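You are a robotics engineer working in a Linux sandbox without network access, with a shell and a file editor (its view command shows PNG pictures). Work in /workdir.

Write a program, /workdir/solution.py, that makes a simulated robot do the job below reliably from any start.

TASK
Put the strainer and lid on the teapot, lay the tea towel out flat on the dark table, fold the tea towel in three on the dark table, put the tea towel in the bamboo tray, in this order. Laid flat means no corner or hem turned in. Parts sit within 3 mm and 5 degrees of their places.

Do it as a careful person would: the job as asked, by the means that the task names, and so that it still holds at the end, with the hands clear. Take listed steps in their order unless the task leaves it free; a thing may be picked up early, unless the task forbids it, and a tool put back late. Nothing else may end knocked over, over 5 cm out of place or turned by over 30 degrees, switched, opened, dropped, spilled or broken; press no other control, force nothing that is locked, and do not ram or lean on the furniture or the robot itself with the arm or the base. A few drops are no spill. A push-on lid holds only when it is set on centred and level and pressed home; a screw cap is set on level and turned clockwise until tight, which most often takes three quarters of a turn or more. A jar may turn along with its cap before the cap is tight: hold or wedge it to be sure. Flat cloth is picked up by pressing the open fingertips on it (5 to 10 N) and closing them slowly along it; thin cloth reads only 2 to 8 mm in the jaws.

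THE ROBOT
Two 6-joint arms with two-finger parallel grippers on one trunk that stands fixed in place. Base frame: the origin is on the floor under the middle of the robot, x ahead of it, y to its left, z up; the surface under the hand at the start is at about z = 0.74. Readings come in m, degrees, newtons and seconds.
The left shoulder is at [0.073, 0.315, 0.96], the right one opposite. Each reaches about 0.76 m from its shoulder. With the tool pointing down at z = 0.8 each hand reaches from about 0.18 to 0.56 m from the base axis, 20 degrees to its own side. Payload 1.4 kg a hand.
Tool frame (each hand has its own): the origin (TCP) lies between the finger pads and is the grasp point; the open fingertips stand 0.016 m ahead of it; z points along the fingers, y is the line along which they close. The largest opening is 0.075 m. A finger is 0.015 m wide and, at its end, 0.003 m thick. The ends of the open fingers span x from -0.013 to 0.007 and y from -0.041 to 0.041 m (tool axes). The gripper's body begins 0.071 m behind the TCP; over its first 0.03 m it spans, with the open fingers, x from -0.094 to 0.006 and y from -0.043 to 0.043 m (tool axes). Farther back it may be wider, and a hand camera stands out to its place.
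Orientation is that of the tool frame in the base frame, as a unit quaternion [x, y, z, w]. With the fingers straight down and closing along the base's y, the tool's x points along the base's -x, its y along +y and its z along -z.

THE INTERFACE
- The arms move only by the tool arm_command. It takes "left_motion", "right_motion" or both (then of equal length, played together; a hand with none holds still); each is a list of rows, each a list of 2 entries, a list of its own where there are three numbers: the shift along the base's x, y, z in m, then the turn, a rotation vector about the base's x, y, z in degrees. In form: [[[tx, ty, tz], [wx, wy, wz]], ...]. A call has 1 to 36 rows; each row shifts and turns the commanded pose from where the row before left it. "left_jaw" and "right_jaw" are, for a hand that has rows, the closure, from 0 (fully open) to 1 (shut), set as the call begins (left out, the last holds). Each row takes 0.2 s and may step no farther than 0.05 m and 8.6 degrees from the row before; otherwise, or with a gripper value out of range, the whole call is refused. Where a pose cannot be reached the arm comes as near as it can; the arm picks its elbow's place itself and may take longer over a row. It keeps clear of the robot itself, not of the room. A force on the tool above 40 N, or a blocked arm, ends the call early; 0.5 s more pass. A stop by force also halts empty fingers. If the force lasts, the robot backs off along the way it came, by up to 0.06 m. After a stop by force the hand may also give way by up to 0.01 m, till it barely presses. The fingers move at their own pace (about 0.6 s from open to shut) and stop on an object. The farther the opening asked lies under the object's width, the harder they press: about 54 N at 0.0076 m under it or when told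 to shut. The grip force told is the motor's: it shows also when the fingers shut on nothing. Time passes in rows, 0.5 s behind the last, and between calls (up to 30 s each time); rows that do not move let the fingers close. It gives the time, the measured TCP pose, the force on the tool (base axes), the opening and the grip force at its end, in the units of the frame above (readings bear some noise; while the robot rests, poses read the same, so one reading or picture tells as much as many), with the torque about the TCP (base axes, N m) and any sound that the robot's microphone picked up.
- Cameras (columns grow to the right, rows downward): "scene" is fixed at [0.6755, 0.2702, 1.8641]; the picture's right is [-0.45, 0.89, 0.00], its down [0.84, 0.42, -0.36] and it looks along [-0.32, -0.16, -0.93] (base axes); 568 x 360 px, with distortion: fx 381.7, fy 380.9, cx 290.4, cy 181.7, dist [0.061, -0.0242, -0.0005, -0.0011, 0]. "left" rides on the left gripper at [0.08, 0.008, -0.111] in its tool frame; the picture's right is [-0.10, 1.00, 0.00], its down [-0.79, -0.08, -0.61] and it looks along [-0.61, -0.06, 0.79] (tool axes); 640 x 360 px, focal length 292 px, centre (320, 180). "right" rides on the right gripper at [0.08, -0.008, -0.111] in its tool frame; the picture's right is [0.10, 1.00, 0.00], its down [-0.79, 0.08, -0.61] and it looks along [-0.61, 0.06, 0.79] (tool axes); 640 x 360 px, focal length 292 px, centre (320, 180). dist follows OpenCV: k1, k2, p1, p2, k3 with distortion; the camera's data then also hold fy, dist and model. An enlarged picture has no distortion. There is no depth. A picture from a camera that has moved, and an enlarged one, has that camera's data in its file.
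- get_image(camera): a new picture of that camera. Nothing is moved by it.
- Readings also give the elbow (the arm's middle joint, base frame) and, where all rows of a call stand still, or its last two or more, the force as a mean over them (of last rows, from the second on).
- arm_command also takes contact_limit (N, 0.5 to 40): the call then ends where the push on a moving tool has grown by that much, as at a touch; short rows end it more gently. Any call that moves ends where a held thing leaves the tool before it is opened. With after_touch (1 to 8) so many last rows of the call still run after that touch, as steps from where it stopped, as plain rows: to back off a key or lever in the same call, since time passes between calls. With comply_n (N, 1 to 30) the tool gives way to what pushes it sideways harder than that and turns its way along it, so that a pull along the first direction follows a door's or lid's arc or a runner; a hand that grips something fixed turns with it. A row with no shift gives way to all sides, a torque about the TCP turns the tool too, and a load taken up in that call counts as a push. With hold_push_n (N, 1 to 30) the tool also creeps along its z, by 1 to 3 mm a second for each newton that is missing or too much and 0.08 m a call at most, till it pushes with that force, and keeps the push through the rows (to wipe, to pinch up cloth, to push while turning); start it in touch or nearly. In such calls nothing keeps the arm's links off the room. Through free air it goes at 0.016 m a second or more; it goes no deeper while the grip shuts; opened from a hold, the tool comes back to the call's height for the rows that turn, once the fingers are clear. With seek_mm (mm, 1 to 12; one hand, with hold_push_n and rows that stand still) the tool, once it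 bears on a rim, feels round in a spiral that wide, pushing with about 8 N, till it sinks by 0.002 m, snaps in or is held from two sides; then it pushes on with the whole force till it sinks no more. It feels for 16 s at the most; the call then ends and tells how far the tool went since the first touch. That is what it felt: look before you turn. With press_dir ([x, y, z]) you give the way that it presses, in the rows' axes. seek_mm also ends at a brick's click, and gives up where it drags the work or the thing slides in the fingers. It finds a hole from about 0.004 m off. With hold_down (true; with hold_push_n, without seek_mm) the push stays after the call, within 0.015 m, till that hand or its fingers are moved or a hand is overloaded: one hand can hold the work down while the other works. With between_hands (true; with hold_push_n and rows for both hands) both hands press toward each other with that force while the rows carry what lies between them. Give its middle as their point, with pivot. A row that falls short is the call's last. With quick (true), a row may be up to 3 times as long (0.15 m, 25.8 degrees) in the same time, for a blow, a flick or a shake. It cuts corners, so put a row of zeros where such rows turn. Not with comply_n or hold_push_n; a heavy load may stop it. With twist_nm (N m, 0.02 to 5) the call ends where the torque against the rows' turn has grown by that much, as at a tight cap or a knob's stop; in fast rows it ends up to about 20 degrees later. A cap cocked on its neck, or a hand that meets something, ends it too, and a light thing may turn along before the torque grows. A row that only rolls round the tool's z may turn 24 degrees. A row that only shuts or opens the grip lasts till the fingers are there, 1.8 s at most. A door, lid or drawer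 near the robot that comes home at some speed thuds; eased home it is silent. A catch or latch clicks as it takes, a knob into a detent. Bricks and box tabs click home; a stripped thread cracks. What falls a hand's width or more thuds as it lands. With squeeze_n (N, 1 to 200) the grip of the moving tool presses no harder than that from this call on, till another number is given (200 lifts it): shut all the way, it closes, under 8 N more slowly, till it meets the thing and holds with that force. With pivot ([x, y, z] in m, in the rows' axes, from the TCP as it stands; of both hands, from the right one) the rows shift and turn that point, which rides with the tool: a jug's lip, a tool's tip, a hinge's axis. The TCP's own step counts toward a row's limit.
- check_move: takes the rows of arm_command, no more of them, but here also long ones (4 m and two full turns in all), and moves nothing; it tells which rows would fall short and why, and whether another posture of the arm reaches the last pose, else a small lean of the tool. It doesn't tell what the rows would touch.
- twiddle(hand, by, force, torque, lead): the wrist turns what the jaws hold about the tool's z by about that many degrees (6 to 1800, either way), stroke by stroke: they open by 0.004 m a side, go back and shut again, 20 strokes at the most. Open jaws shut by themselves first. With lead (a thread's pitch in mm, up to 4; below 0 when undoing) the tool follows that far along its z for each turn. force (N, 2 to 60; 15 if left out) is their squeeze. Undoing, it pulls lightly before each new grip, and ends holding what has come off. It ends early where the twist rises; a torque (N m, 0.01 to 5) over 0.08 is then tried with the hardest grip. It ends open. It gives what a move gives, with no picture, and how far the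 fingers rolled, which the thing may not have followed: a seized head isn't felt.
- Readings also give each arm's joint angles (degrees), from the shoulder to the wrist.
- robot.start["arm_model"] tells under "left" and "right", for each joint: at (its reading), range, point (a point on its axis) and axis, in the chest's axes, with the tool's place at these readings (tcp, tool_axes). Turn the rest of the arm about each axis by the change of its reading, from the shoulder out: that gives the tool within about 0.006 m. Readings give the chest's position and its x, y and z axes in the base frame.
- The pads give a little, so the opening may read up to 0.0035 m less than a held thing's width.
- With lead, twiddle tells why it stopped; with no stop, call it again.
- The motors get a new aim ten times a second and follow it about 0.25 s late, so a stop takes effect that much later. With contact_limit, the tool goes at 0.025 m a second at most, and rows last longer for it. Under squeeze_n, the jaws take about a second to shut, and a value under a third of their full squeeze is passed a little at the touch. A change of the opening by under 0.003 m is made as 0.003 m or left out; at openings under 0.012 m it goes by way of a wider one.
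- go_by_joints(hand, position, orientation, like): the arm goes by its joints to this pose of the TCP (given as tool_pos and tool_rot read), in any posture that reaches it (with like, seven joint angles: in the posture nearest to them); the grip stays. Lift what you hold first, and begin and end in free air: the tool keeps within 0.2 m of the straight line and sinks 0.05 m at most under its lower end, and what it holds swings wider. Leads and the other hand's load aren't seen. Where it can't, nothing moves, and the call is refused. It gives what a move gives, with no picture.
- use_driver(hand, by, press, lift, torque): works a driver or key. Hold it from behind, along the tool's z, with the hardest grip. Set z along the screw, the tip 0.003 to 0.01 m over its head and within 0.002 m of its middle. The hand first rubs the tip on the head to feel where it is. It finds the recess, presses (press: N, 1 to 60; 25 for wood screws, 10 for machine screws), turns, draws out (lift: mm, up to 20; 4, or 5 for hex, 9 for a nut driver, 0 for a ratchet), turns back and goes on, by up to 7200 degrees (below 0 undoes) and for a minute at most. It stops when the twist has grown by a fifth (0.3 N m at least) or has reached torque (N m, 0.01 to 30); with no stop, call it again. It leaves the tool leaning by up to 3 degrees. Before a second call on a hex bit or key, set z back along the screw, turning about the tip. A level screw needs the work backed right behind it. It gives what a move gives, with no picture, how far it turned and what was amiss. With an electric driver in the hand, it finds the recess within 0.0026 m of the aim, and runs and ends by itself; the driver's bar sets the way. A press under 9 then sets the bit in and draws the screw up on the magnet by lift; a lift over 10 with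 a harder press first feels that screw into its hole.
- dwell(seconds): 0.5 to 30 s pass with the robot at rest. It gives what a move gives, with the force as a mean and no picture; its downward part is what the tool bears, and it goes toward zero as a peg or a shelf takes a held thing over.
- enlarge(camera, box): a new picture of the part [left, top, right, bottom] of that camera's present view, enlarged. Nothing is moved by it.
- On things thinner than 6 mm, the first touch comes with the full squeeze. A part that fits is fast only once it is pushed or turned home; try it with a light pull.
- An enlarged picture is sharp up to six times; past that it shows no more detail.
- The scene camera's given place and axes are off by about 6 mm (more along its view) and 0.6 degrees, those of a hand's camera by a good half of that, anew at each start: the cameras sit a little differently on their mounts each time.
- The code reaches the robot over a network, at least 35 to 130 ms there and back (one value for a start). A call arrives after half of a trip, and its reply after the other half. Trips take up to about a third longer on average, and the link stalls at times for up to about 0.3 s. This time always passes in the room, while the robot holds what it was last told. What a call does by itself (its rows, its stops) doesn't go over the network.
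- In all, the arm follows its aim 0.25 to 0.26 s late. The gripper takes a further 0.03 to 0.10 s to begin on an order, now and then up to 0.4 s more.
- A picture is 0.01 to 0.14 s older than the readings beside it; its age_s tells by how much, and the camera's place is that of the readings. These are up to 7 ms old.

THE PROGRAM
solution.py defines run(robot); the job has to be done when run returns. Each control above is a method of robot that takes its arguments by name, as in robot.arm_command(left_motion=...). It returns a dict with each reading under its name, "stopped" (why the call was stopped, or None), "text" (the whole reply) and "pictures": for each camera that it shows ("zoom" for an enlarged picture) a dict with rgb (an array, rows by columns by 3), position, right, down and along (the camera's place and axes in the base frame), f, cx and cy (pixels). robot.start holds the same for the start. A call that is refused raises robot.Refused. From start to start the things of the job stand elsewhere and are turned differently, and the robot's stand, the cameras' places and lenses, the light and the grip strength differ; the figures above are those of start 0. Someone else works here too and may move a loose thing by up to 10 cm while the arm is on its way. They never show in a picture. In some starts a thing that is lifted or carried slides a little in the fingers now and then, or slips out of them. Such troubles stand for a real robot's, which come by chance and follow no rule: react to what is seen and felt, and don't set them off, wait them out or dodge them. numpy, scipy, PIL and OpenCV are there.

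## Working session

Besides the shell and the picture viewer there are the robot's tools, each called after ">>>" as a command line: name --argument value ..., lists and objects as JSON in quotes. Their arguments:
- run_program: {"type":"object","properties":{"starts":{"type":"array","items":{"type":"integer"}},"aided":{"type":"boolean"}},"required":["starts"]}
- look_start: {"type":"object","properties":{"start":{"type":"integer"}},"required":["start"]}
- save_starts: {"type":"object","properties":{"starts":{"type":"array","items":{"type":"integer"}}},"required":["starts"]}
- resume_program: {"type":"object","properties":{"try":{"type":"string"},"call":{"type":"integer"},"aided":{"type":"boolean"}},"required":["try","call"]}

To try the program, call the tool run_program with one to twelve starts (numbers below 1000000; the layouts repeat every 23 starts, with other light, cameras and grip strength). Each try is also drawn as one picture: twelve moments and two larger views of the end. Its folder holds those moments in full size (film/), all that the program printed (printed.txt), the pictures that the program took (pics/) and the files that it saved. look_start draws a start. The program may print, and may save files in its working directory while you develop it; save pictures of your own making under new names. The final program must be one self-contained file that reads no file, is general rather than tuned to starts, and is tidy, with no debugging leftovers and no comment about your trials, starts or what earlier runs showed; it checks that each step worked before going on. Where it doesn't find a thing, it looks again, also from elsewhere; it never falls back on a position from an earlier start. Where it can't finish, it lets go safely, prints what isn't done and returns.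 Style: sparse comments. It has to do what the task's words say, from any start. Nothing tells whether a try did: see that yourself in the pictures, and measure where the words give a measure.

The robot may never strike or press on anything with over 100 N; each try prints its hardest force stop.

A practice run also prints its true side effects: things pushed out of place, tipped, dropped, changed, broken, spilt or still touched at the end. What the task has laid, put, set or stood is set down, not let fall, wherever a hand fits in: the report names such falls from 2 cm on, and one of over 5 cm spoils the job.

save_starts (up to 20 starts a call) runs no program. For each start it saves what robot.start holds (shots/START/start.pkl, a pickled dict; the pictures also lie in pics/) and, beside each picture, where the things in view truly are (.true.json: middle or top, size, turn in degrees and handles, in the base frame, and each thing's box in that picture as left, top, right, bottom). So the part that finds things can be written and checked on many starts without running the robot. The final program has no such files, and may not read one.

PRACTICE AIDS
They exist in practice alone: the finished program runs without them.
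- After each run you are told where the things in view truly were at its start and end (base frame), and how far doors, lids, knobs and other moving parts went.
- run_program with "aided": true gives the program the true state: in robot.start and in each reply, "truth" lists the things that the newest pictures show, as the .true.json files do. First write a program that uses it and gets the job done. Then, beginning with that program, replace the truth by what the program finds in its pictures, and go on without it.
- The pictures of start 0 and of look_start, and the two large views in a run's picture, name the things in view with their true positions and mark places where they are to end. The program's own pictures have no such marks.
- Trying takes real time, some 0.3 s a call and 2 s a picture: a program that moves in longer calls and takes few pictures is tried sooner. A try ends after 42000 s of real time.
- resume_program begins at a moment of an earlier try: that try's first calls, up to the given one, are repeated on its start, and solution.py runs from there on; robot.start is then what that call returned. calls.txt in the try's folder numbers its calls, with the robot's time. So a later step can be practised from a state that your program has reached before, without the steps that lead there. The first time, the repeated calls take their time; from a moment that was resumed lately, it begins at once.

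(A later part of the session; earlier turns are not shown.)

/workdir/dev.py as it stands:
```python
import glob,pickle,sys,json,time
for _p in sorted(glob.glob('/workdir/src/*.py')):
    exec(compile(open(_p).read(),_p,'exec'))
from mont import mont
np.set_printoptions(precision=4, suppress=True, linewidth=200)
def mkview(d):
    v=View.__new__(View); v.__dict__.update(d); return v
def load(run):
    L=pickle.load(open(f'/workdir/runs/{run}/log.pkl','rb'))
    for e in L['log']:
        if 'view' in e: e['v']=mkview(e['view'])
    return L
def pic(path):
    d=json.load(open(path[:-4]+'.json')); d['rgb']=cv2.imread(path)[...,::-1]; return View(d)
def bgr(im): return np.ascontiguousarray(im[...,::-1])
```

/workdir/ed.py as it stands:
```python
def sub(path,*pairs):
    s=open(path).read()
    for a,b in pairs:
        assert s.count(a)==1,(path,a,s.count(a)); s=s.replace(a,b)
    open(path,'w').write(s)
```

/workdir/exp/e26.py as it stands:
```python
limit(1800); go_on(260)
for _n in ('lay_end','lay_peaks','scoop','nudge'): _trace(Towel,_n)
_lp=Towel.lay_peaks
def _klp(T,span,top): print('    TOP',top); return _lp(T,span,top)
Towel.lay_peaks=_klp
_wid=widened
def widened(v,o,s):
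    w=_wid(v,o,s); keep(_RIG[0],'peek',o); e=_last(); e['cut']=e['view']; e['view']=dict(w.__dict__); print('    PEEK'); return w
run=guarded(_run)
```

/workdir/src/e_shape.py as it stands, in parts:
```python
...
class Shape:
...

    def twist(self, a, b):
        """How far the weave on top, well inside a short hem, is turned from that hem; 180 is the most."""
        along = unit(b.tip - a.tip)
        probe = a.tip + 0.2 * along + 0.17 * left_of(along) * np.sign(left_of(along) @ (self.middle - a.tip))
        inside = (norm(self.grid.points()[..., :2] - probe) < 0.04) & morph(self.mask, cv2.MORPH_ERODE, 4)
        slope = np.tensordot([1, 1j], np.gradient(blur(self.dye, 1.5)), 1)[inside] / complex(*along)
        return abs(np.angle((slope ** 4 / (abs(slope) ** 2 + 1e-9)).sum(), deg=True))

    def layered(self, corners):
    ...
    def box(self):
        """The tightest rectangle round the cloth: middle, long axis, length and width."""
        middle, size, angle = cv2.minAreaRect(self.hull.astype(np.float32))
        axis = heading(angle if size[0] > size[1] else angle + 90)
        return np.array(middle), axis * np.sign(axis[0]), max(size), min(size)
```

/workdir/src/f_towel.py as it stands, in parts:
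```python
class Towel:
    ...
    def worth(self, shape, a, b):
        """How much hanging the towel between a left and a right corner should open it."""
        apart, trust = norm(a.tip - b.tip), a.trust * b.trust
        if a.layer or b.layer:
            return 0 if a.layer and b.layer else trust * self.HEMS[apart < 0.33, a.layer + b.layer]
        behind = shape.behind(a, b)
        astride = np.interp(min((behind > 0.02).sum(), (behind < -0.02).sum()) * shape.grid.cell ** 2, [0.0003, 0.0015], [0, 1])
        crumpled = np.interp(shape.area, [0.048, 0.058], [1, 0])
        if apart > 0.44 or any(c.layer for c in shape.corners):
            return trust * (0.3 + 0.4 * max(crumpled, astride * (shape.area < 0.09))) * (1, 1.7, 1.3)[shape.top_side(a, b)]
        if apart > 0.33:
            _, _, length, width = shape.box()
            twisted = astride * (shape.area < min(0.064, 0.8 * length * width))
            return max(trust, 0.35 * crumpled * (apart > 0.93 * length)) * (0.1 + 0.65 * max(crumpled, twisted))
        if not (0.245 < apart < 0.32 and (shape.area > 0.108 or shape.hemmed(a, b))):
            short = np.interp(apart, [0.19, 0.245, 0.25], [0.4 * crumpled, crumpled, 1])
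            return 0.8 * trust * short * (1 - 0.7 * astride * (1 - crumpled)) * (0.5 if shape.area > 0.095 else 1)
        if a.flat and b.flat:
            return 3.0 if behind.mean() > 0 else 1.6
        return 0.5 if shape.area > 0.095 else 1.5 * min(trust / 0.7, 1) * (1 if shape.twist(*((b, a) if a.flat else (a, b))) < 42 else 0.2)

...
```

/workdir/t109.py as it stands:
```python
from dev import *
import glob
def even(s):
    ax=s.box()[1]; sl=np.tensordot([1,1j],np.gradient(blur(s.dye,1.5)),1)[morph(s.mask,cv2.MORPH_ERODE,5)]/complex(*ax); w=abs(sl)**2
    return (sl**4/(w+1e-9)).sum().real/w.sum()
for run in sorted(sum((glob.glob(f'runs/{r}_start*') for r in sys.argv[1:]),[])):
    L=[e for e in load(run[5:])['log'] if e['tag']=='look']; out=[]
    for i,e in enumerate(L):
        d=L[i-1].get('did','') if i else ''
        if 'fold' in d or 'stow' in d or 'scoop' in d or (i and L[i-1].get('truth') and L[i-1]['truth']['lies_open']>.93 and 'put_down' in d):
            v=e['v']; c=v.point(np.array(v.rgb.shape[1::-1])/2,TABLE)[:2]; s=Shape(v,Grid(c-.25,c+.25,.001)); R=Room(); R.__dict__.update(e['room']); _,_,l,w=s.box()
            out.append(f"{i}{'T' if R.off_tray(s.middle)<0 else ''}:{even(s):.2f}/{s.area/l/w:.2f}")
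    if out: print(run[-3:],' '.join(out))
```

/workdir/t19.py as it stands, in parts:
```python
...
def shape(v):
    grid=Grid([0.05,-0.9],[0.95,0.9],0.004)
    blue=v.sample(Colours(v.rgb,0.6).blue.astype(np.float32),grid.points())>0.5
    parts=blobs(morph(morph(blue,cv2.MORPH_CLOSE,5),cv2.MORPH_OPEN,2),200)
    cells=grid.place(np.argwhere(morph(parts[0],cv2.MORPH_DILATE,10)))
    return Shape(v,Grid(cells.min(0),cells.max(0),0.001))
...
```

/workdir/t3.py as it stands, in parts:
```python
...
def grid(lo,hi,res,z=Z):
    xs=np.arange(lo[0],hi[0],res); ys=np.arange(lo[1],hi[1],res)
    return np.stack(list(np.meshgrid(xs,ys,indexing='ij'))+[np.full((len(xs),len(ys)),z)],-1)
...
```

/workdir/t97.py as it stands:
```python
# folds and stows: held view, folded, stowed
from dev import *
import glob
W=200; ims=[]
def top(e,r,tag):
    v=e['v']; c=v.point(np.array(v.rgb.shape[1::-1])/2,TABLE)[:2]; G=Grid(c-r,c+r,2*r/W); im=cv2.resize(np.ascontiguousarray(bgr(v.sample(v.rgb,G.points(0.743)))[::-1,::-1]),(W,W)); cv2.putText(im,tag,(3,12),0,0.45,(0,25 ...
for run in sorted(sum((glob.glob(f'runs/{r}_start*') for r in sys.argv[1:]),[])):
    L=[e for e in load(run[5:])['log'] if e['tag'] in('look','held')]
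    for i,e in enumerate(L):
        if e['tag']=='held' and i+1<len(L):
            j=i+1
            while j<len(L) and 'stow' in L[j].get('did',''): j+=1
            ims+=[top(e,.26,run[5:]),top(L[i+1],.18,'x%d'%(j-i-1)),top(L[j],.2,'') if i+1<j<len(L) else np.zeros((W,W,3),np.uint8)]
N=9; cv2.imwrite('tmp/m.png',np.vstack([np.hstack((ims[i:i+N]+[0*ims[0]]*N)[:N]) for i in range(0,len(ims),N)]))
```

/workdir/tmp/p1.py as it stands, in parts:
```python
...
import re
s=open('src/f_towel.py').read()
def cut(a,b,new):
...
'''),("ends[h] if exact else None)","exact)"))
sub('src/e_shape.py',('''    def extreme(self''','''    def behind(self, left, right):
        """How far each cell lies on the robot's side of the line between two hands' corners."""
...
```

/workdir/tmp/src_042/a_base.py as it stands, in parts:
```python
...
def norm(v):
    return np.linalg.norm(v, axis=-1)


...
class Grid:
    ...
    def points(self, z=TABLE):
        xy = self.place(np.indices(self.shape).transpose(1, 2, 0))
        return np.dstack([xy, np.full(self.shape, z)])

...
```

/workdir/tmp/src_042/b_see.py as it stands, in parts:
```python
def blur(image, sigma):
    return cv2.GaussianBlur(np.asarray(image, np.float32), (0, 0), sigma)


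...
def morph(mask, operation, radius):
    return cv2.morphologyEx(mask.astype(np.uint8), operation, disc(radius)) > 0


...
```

```bash
cd /workdir && python3 - <<'EOF'
from ed import sub
sub('src/e_shape.py',
("""    def twist(self, a, b):""","""    def threads(self, along, within=True):
        \"\"\"The weave on top as a complex number: four times its angle from a line, and how orderly it is.\"\"\"
        inside = within & morph(self.mask, cv2.MORPH_ERODE, 4)
        slope = np.tensordot([1, 1j], np.gradient(blur(self.dye, 1.5)), 1)[inside] / complex(*along)
        return (slope ** 4 / (abs(slope) ** 2 + 1e-9)).sum() / ((abs(slope) ** 2).sum() + 1e-9)

    def twist(self, a, b):"""),
("""        inside = (norm(self.grid.points()[..., :2] - probe) < 0.04) & morph(self.mask, cv2.MORPH_ERODE, 4)
        slope = np.tensordot([1, 1j], np.gradient(blur(self.dye, 1.5)), 1)[inside] / complex(*along)
        return abs(np.angle((slope ** 4 / (abs(slope) ** 2 + 1e-9)).sum(), deg=True))
""","""        return abs(np.angle(self.threads(along, norm(self.grid.points()[..., :2] - probe) < 0.04), deg=True))
"""))
sub('src/f_towel.py',
("""        _, _, length, width = shape.box()
        return 0.265 < length < 0.325 and 0.122 < width < 0.168 and shape.area > (0.82 if self.scoops else 0.87) * length * width
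""","""        \"\"\"Whether the cloth is a rectangle of a third of its size, with the weave on top in order.\"\"\"
        _, axis, length, width = shape.box()
        square = shape.area > (0.82 if self.scoops else 0.87) * length * width
        return 0.265 < length < 0.325 and 0.122 < width < 0.168 and square and shape.threads(axis).real > 0.27
"""))
EOF
sed -i 's/{even(s):.2f}/{s.threads(s.box()[1]).real:.2f}/' t109.py; python3 t109.py 043 | sed -n '1,5p;8p;10p'; python3 build.py exp/e26.py; python3 t108.py 043_start376 6 7 11 16 16 2>&1 | grep -v SHUT | cut -c1-140 | head -7; python3 t57.py 043 385.4 | cut -c1-150 | head -3
```

```text
369 7:0.36/0.85 10:0.35/0.92 11T:0.43/0.90
371 11:0.39/0.92 12T:0.40/0.89
372 4:0.37/0.93 5:0.42/0.92 6:0.41/0.91 7:0.37/0.87 8:0.37/0.87 9T:0.35/0.66 14:0.41/0.96 15T:-0.01/0.57
375 11:0.36/0.95 12:0.36/0.96 13T:0.41/0.91
376 7:0.15/0.85 9:0.23/0.88 10:0.21/0.86 11:0.19/0.86 12:0.19/0.88 13:0.18/0.88 14T:0.23/0.89
385 19:0.33/0.92 20:0.32/0.93 21:0.34/0.92 22:0.34/0.95 23:0.33/0.94 24T:0.38/0.86
389 13:0.30/0.90 14:0.34/0.90 15T:0.42/0.92
LOOK look 0.124 stage 0
LOOK held 0.054 stage 1
   fold -> True t 19.200000000000003
LOOK look 0.042 stage 2
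   choose -> {'r': (array([ 0.53, -0.13]), 0.96, True)} t 22.800000000000004
   lay -> None t 40.80000000000002
   trail_out -> None t 40.80000000000002
385.4 near 0.28 pot [0.53 0.23] tray [ 0.5  -0.45] [1. 0.] []
   1.52 [('l', array([ 0.53, -0.22]), 1.0, True, 8.9), ('r', array([ 0.32, -0.4 ]), 0.95, False, 1.2)] grip 111.7
   0.54 [('l', array([0.31, 0.08]), 0.95, False, 0.0), ('r', array([ 0.32, -0.4 ]), 0.95, False, 1.2)] grip 47.8
```

>>> run_program --starts '[391,393,396,397,400,401,404,405,407,409,410,411]' --aided true

```text
start 391: the program ran to its end; ended at 387 s after 226 calls; force stops 1, the hardest at 40 N; side effects: none; picture: runs/044_start391/film.png
truly, at the start (base frame, m): teapot middle [0.397, 0.52, 0.778], turned 62.0 degrees; tea strainer middle [0.283, 0.29, 0.77], turned -4.0 degrees; teapot lid middle [0.353, 0.19, 0.757], turned -62.0 degrees; tea towel middle [0.385, -0.03, 0.76], its own corners [[0.403, 0.072, 0.741], [0.347, 0.009, 0.741], [0.399, -0.177, 0.741], [0.389, -0.053, 0.796]], 18% lying open; dark table top [0.485, 0.05, 0.74], turned -90.0 degrees; towel tray top [0.41, -0.31, 0.746], turned -90.0 degrees; bamboo tray middle [0.41, -0.31, 0.751], turned -90.0 degrees
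truly, at the end (base frame, m): teapot middle [0.397, 0.52, 0.778], turned 62.0 degrees; tea strainer middle [0.397, 0.52, 0.796], turned 36.0 degrees; teapot lid middle [0.397, 0.52, 0.836], turned -7.0 degrees; tea towel middle [0.409, -0.321, 0.752], its own corners [[0.55, -0.372, 0.752], [0.275, -0.39, 0.751], [0.273, -0.253, 0.767], [0.559, -0.289, 0.747]], 35% lying open; dark table top [0.485, 0.05, 0.74], turned -90.0 degrees; towel tray top [0.41, -0.326, 0.746], turned -90.0 degrees; bamboo tray middle [0.41, -0.326, 0.751], turned -90.0 degrees

start 393: the program ran to its end; ended at 641 s after 369 calls; force stops 0; side effects: none; picture: runs/044_start393/film.png
truly, at the start (base frame, m): teapot middle [0.479, 0.326, 0.778], turned -41.0 degrees; tea strainer middle [0.296, 0.349, 0.77], turned 75.0 degrees; teapot lid middle [0.348, 0.034, 0.757], turned -171.0 degrees; tea towel middle [0.514, -0.111, 0.76], its own corners [[0.525, 0.004, 0.741], [0.471, -0.075, 0.741], [0.538, -0.246, 0.743], [0.532, -0.143, 0.782]], 21% lying open; dark table top [0.535, -0.05, 0.74], turned -90.0 degrees; towel tray top [0.46, -0.41, 0.746], turned -90.0 degrees; bamboo tray middle [0.46, -0.41, 0.751], turned -90.0 degrees
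truly, at the end (base frame, m): teapot middle [0.479, 0.326, 0.778], turned -41.0 degrees; tea strainer middle [0.479, 0.326, 0.796], turned 69.0 degrees; teapot lid middle [0.479, 0.325, 0.836], turned -121.0 degrees; tea towel middle [0.456, -0.392, 0.751], its own corners [[0.604, -0.328, 0.768], [0.308, -0.34, 0.765], [0.305, -0.458, 0.75], [0.6, -0.458, 0.75]], 33% lying open; dark table top [0.535, -0.05, 0.74], turned -90.0 degrees; towel tray top [0.46, -0.41, 0.746], turned -90.0 degrees; bamboo tray middle [0.46, -0.41, 0.751], turned -90.0 degrees

start 396: the program ran to its end; ended at 412 s after 244 calls; force stops 0; side effects: none; picture: runs/044_start396/film.png
truly, at the start (base frame, m): teapot middle [0.444, 0.345, 0.778], turned -73.0 degrees; tea strainer middle [0.366, 0.5, 0.77], turned -106.0 degrees; teapot lid middle [0.297, 0.207, 0.757], turned 71.0 degrees; tea towel middle [0.473, -0.055, 0.762], its own corners [[0.435, 0.053, 0.741], [0.428, -0.029, 0.741], [0.561, -0.152, 0.741], [0.434, -0.084, 0.772]], 19% lying open; dark table top [0.485, 0.0, 0.74], turned -90.0 degrees; towel tray top [0.41, -0.36, 0.746], turned -90.0 degrees; bamboo tray middle [0.41, -0.36, 0.751], turned -90.0 degrees
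truly, at the end (base frame, m): teapot middle [0.444, 0.345, 0.778], turned -73.0 degrees; tea strainer middle [0.445, 0.345, 0.796], turned -131.0 degrees; teapot lid middle [0.444, 0.345, 0.836], turned 102.0 degrees; tea towel middle [0.395, -0.341, 0.751], its own corners [[0.537, -0.408, 0.748], [0.244, -0.39, 0.747], [0.261, -0.276, 0.769], [0.529, -0.311, 0.75]], 34% lying open; dark table top [0.485, 0.0, 0.74], turned -90.0 degrees; towel tray top [0.41, -0.36, 0.746], turned -90.0 degrees; bamboo tray middle [0.41, -0.36, 0.751], turned -90.0 degrees

start 397: the program ran to its end; ended at 1814 s after 931 calls; force stops 0; side effects: none; picture: runs/044_start397/film.png
truly, at the start (base frame, m): teapot middle [0.551, 0.25, 0.778], turned -115.0 degrees; tea strainer middle [0.41, 0.204, 0.77], turned -121.0 degrees; teapot lid middle [0.278, 0.028, 0.757], turned -2.0 degrees; tea towel middle [0.39, -0.185, 0.761], its own corners [[0.338, -0.085, 0.741], [0.353, -0.181, 0.741], [0.499, -0.245, 0.741], [0.372, -0.233, 0.783]], 18% lying open; dark table top [0.485, -0.1, 0.74], turned -90.0 degrees; towel tray top [0.41, -0.46, 0.746], turned -90.0 degrees; bamboo tray middle [0.41, -0.46, 0.751], turned -90.0 degrees
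truly, at the end (base frame, m): teapot middle [0.551, 0.25, 0.778], turned -115.0 degrees; tea strainer middle [0.551, 0.249, 0.796], turned -111.0 degrees; teapot lid middle [0.551, 0.249, 0.836], turned 19.0 degrees; tea towel middle [0.549, -0.058, 0.742], its own corners [[0.35, -0.209, 0.754], [0.358, 0.068, 0.741], [0.754, 0.088, 0.743], [0.741, -0.18, 0.741]], 97% lying open; dark table top [0.485, -0.1, 0.74], turned -90.0 degrees; towel tray top [0.41, -0.46, 0.746], turned -90.0 degrees; bamboo tray middle [0.41, -0.46, 0.751], turned -90.0 degrees

start 400: the program ran to its end; ended at 428 s after 272 calls; force stops 1, the hardest at 40 N; side effects: none; picture: runs/044_start400/film.png
truly, at the start (base frame, m): teapot middle [0.554, 0.345, 0.778], turned -81.0 degrees; tea strainer middle [0.321, 0.429, 0.77], turned -38.0 degrees; teapot lid middle [0.366, 0.245, 0.757], turned -143.0 degrees; tea towel middle [0.456, -0.076, 0.761], its own corners [[0.382, 0.016, 0.741], [0.395, -0.081, 0.741], [0.566, -0.156, 0.744], [0.476, -0.155, 0.765]], 19% lying open; dark table top [0.535, 0.0, 0.74], turned -90.0 degrees; towel tray top [0.46, -0.36, 0.746], turned -90.0 degrees; bamboo tray middle [0.46, -0.36, 0.751], turned -90.0 degrees
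truly, at the end (base frame, m): teapot middle [0.554, 0.345, 0.778], turned -81.0 degrees; tea strainer middle [0.554, 0.345, 0.796], turned -58.0 degrees; teapot lid middle [0.555, 0.345, 0.836], turned -128.0 degrees; tea towel middle [0.45, -0.356, 0.751], its own corners [[0.589, -0.291, 0.763], [0.302, -0.289, 0.756], [0.328, -0.422, 0.749], [0.613, -0.364, 0.747]], 36% lying open; dark table top [0.535, 0.0, 0.74], turned -90.0 degrees; towel tray top [0.46, -0.36, 0.746], turned -90.0 degrees; bamboo tray middle [0.46, -0.36, 0.751], turned -90.0 degrees

start 401: the program ran to its end; ended at 341 s after 210 calls; force stops 0; side effects: none; picture: runs/044_start401/film.png
truly, at the start (base frame, m): teapot middle [0.448, 0.303, 0.778], turned 40.0 degrees; tea strainer middle [0.249, 0.283, 0.77], turned -81.0 degrees; teapot lid middle [0.475, 0.137, 0.757], turned -64.0 degrees; tea towel middle [0.411, -0.105, 0.76], its own corners [[0.378, 0.016, 0.741], [0.353, -0.075, 0.741], [0.481, -0.228, 0.741], [0.377, -0.157, 0.77]], 19% lying open; dark table top [0.485, -0.1, 0.74], turned -90.0 degrees; towel tray top [0.41, -0.46, 0.746], turned -90.0 degrees; bamboo tray middle [0.41, -0.46, 0.751], turned -90.0 degrees
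truly, at the end (base frame, m): teapot middle [0.448, 0.303, 0.778], turned 40.0 degrees; tea strainer middle [0.448, 0.304, 0.796], turned -65.0 degrees; teapot lid middle [0.449, 0.304, 0.836], turned -44.0 degrees; tea towel middle [0.402, -0.442, 0.75], its own corners [[0.546, -0.518, 0.751], [0.28, -0.505, 0.747], [0.257, -0.37, 0.765], [0.538, -0.371, 0.759]], 34% lying open; dark table top [0.485, -0.1, 0.74], turned -90.0 degrees; towel tray top [0.41, -0.459, 0.746], turned -90.0 degrees; bamboo tray middle [0.41, -0.459, 0.751], turned -90.0 degrees

start 404: the program ran to its end; ended at 322 s after 203 calls; force stops 0; side effects: none; picture: runs/044_start404/film.png
truly, at the start (base frame, m): teapot middle [0.596, 0.303, 0.778], turned 60.0 degrees; tea strainer middle [0.336, 0.488, 0.77], turned -88.0 degrees; teapot lid middle [0.402, 0.309, 0.757], turned -52.0 degrees; tea towel middle [0.55, -0.004, 0.762], its own corners [[0.488, 0.102, 0.741], [0.487, 0.009, 0.741], [0.645, -0.101, 0.741], [0.515, -0.05, 0.754]], 19% lying open; dark table top [0.535, 0.05, 0.74], turned -90.0 degrees; towel tray top [0.46, -0.31, 0.746], turned -90.0 degrees; bamboo tray middle [0.46, -0.31, 0.751], turned -90.0 degrees
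truly, at the end (base frame, m): teapot middle [0.596, 0.303, 0.778], turned 60.0 degrees; tea strainer middle [0.597, 0.303, 0.796], turned -123.0 degrees; teapot lid middle [0.597, 0.303, 0.836], turned -44.0 degrees; tea towel middle [0.466, -0.307, 0.75], its own corners [[0.61, -0.239, 0.763], [0.32, -0.249, 0.759], [0.325, -0.346, 0.747], [0.613, -0.362, 0.748]], 34% lying open; dark table top [0.535, 0.05, 0.74], turned -90.0 degrees; towel tray top [0.46, -0.31, 0.746], turned -90.0 degrees; bamboo tray middle [0.46, -0.31, 0.751], turned -90.0 degrees

start 405: the program ran to its end; ended at 364 s after 221 calls; force stops 0; side effects: none; picture: runs/044_start405/film.png
truly, at the start (base frame, m): teapot middle [0.555, 0.221, 0.778], turned -72.0 degrees; tea strainer middle [0.245, 0.259, 0.77], turned -109.0 degrees; teapot lid middle [0.337, 0.242, 0.757], turned -179.0 degrees; tea towel middle [0.46, -0.1, 0.762], its own corners [[0.409, 0.012, 0.741], [0.386, -0.069, 0.741], [0.541, -0.212, 0.741], [0.446, -0.167, 0.754]], 19% lying open; dark table top [0.535, -0.05, 0.74], turned -90.0 degrees; towel tray top [0.46, -0.41, 0.746], turned -90.0 degrees; bamboo tray middle [0.46, -0.41, 0.751], turned -90.0 degrees
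truly, at the end (base frame, m): teapot middle [0.555, 0.221, 0.778], turned -72.0 degrees; tea strainer middle [0.556, 0.221, 0.796], turned -21.0 degrees; teapot lid middle [0.555, 0.221, 0.836], turned -179.0 degrees; tea towel middle [0.459, -0.398, 0.75], its own corners [[0.604, -0.314, 0.752], [0.317, -0.324, 0.747], [0.317, -0.46, 0.747], [0.61, -0.448, 0.747]], 36% lying open; dark table top [0.535, -0.05, 0.74], turned -90.0 degrees; towel tray top [0.46, -0.41, 0.746], turned -90.0 degrees; bamboo tray middle [0.46, -0.41, 0.751], turned -90.0 degrees

start 407: the program ran to its end; ended at 327 s after 207 calls; force stops 0; side effects: none; picture: runs/044_start407/film.png
truly, at the start (base frame, m): teapot middle [0.521, 0.321, 0.778], turned -149.0 degrees; tea strainer middle [0.285, 0.182, 0.77], turned -2.0 degrees; teapot lid middle [0.343, 0.086, 0.757], turned -29.0 degrees; tea towel middle [0.404, -0.073, 0.762], its own corners [[0.353, 0.042, 0.741], [0.337, -0.05, 0.741], [0.463, -0.18, 0.741], [0.375, -0.102, 0.78]], 19% lying open; dark table top [0.485, -0.05, 0.74], turned -90.0 degrees; towel tray top [0.41, -0.41, 0.746], turned -90.0 degrees; bamboo tray middle [0.41, -0.41, 0.751], turned -90.0 degrees
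truly, at the end (base frame, m): teapot middle [0.521, 0.321, 0.778], turned -149.0 degrees; tea strainer middle [0.52, 0.321, 0.796], turned 23.0 degrees; teapot lid middle [0.52, 0.321, 0.836], turned 11.0 degrees; tea towel middle [0.421, -0.401, 0.752], its own corners [[0.557, -0.334, 0.769], [0.283, -0.386, 0.762], [0.282, -0.417, 0.747], [0.571, -0.438, 0.748]], 33% lying open; dark table top [0.485, -0.05, 0.74], turned -90.0 degrees; towel tray top [0.41, -0.41, 0.746], turned -90.0 degrees; bamboo tray middle [0.41, -0.41, 0.751], turned -90.0 degrees

start 409: the program ran to its end; ended at 463 s after 270 calls; force stops 0; side effects: none; picture: runs/044_start409/film.png
truly, at the start (base frame, m): teapot middle [0.59, 0.46, 0.778], turned 143.0 degrees; tea strainer middle [0.411, 0.424, 0.77], turned -8.0 degrees; teapot lid middle [0.417, 0.225, 0.757], turned 65.0 degrees; tea towel middle [0.469, -0.008, 0.762], its own corners [[0.453, 0.109, 0.741], [0.42, 0.019, 0.741], [0.521, -0.131, 0.741], [0.453, -0.066, 0.775]], 18% lying open; dark table top [0.585, 0.05, 0.74], turned -90.0 degrees; towel tray top [0.51, -0.31, 0.746], turned -90.0 degrees; bamboo tray middle [0.51, -0.31, 0.751], turned -90.0 degrees
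truly, at the end (base frame, m): teapot middle [0.59, 0.46, 0.778], turned 143.0 degrees; tea strainer middle [0.589, 0.461, 0.796], turned -12.0 degrees; teapot lid middle [0.59, 0.461, 0.836], turned 96.0 degrees; tea towel middle [0.515, -0.301, 0.749], its own corners [[0.66, -0.367, 0.747], [0.362, -0.344, 0.75], [0.382, -0.223, 0.755], [0.673, -0.259, 0.752]], 36% lying open; dark table top [0.585, 0.05, 0.74], turned -90.0 degrees; towel tray top [0.51, -0.31, 0.746], turned -90.0 degrees

start 410: the program ran to its end; ended at 991 s after 566 calls; force stops 1, the hardest at 40 N; side effects: none; picture: runs/044_start410/film.png
truly, at the start (base frame, m): teapot middle [0.418, 0.429, 0.778], turned 109.0 degrees; tea strainer middle [0.273, 0.386, 0.77], turned -90.0 degrees; teapot lid middle [0.207, 0.267, 0.757], turned -14.0 degrees; tea towel middle [0.484, 0.036, 0.76], its own corners [[0.416, 0.13, 0.741], [0.422, 0.039, 0.741], [0.595, -0.034, 0.741], [0.469, -0.028, 0.758]], 18% lying open; dark table top [0.485, 0.0, 0.74], turned -90.0 degrees; towel tray top [0.41, -0.36, 0.746], turned -90.0 degrees; bamboo tray middle [0.41, -0.36, 0.751], turned -90.0 degrees
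truly, at the end (base frame, m): teapot middle [0.418, 0.429, 0.778], turned 109.0 degrees; tea strainer middle [0.417, 0.43, 0.796], turned -85.0 degrees; teapot lid middle [0.418, 0.43, 0.836], turned 22.0 degrees; tea towel middle [0.411, -0.351, 0.751], its own corners [[0.273, -0.411, 0.749], [0.567, -0.384, 0.748], [0.553, -0.302, 0.773], [0.273, -0.281, 0.747]], 35% lying open; dark table top [0.485, 0.0, 0.74], turned -90.0 degrees; towel tray top [0.408, -0.361, 0.746], turned -90.0 degrees; bamboo tray middle [0.408, -0.361, 0.751], turned -90.0 degrees

start 411: the program ran to its end; ended at 1198 s after 650 calls; force stops 0; side effects: none; picture: runs/044_start411/film.png
truly, at the start (base frame, m): teapot middle [0.388, 0.026, 0.778], turned 160.0 degrees; tea strainer middle [0.521, 0.212, 0.77], turned -148.0 degrees; teapot lid middle [0.302, 0.284, 0.757], turned -72.0 degrees; tea towel middle [0.383, -0.236, 0.763], its own corners [[0.35, -0.123, 0.741], [0.316, -0.198, 0.741], [0.47, -0.331, 0.741], [0.35, -0.278, 0.768]], 18% lying open; dark table top [0.485, -0.15, 0.74], turned -90.0 degrees; towel tray top [0.41, -0.51, 0.746], turned -90.0 degrees; bamboo tray middle [0.41, -0.51, 0.751], turned -90.0 degrees
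truly, at the end (base frame, m): teapot middle [0.388, 0.026, 0.778], turned 160.0 degrees; tea strainer middle [0.387, 0.027, 0.796], turned 172.0 degrees; teapot lid middle [0.387, 0.026, 0.836], turned -142.0 degrees; tea towel middle [0.389, -0.495, 0.75], its own corners [[0.262, -0.42, 0.753], [0.542, -0.463, 0.751], [0.532, -0.547, 0.747], [0.248, -0.547, 0.747]], 35% lying open; dark table top [0.485, -0.15, 0.74], turned -90.0 degrees; towel tray top [0.411, -0.51, 0.746], turned -90.0 degrees; bamboo tray middle [0.411, -0.51, 0.751], turned -90.0 degrees
```

```bash
cd /workdir; cp -r src tmp/src_044; python3 t100.py 044; grep -l Traceback runs/044*/log.txt; grep STOP runs/044*/moves.txt | grep -v "held thing" | sed 's/STOP.*//' | cut -c6-250; for d in runs/044_start*; do echo -n "${d: -3}: "; grep -B1 "^\[pinched\]" $d/log.txt | grep SHUT | sed 's/ *SHUT r //; s/lean=//; s/ open=[0-9]*//; s/(.*//; s/z=0\.//' | tr '\n' '|'; echo; done; python3 t97.py 044 && cp tmp/m.png tmp/m1.png; python3 t103.py 044 N
```

```text
391 [0]21 t 49 D 69 D 66 A [4]112 S 66 A [6]122F FOLD [7]44 xSTOW [8]44 sSTOW [9]42 - | t 386 DONE
393 25 t 47 L 72 S 61 A [4]123F FOLD [5]43 xSTOW [6]43 sSTOW 46 t 55 t! 53 D 73 L [11]111n S 61 A [13]123F FOLD [14]41 xSTOW [15]41 sSTOW [16]39 - | t 640 DONE
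396 [0]22 t 57 D 66 t! 53 S 38 t 35 D 59 A [7]115F FOLD [8]42 sSTOW [9]40 - | t 411 DONE
397 21 t 40 D 69 A [3]120F FOLD [4]41 sSTOW 48 t 45 D 48 D 50 A 95 S 61 S 62 S 60 S 61 t 51 D 68 A [16]116 S 62 A [18]120F FOLD [19]40 xSTOW [20]40 xSTOW [21]40 xSTOW [22]40 sSTOW 39 t 35 L 72 D 66 L 88 D 61 A [29]118 S 65 A [31]118 t 63 D 70 D 66 S 50 t 56 D 63 A [38]112 S 67 A 102 t 56 D 65 A [43]112 S 62 A [45]111 S 62 A!! | t 1784 
400 [0]23 t 39 L 46 D 44 S 69 S 59 A [6]121F FOLD [7]119F FOLD [8]42 xSTOW [9]42 sSTOW [10]44 - | t 422 DONE
401 [0]22 t 54 D 68 A 109 S 70 A [5]121F FOLD [6]40 sSTOW [7]41 - | t 339 DONE
404 [0]21 t 45 D 63 D 65 S 63 A [5]120F FOLD [6]40 sSTOW [7]42 - | t 320 DONE
405 [0]22 t 66 D 70 D 69 S 69 A [5]123F FOLD [6]43 sSTOW [7]45 - | t 362 DONE
407 [0]23 t 39 L 82 D 74 S 62 A [5]121F FOLD [6]40 xSTOW [7]39 sSTOW [8]40 - | t 326 DONE
409 21 t 39 D 68 A 110 S 71 A [5]121Fn S 70 A [7]123F FOLD [8]41 xSTOW [9]40 sSTOW [10]44 - | t 462 DONE
410 20 t 38 L 63 D 70 D 63 D 49 L 44 D 65 A [8]115 S 61 A [10]118F FOLD [11]41 sSTOW 42 t 54 t! 48 D 70 A [16]118 S 61 A [18]115 t 58 D 67 A [21]118 S 65 A [23]120F FOLD [24]41 sSTOW [25]41 - | t 990 DONE
411 [0]21 t 58 D 66 A [3]117n t 54 t 33 D 71 D 57 D 55 D 63 D 52 t 33 L 36 t 54 D 63 D 61 L 56 D 63 t 39 D 52 D 55 D 60 A 110 S 64 t 51 D 65 A [26]121n t?! [27]120 S 65 A [29]119F FOLD [30]40 xSTOW [31]39 sSTOW [32]44 - | t 1197 DONE
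044_start391/moves.txt:194 t=348 n=9 | r tip=[ 0.434 -0.145  0.755] lag=[-6. 32. -6.] z=[ 0.   0.6 -0.8] F=[ 1. -0. -1.] w=60.0/0 
044_start400/moves.txt:138 t=200 n=2 | l tip=[0.297 0.074 0.742] lag=[  1.   4. -18.] z=[-0.1 -0.3 -0.9] F=[-2.  3. 25.] w=2.2/51 | r tip=[ 0.278 -0.177  0.736] lag=[1. 0. 0.] z=[ 0.2  0.1 -1. ] F=[-2. -0.  1.] w=1.5/36 
044_start410/moves.txt:228 t=361 n=2 | l tip=[ 0.469 -0.167  0.749] lag=[-24.  37. -55.] z=[ 0.4 -0.6 -0.6] F=[ 3. -3.  7.] w=2.1/50 | r tip=[ 0.278 -0.286  0.745] lag=[ -5.  -2. -11.] z=[ 0.1  0.3 -0.9] F=[ 0. -0. 19.] w=2.3/50 
391: 755 F=-1 35 w=0.0 |759 F=5 44 w=4.1 |
393: 762 F=4 45 w=2.5 |763 F=2 46 w=3.4 |762 F=7 44 w=2.5 |763 F=2 43 w=3.4 |
396: 761 F=6 43 w=3.4 |
397: 759 F=5 43 w=3.0 |760 F=9 43 w=2.5 |760 F=8 43 w=2.3 |760 F=9 43 w=2.4 |760 F=8 43 w=6.0 |
400: 759 F=7 44 w=2.2 |759 F=7 44 w=4.1 |
401: 760 F=8 43 w=3.5 |
404: 759 F=4 44 w=3.5 |
405: 760 F=2 43 w=4.5 |
407: 763 F=3 46 w=2.2 |762 F=3 45 w=3.0 |
409: 762 F=6 44 w=2.6 |763 F=5 44 w=3.1 |
410: 759 F=4 45 w=3.0 |759 F=5 45 w=3.0 |
411: 762 F=6 42 w=7.6 |762 F=6 43 w=4.6 |
```

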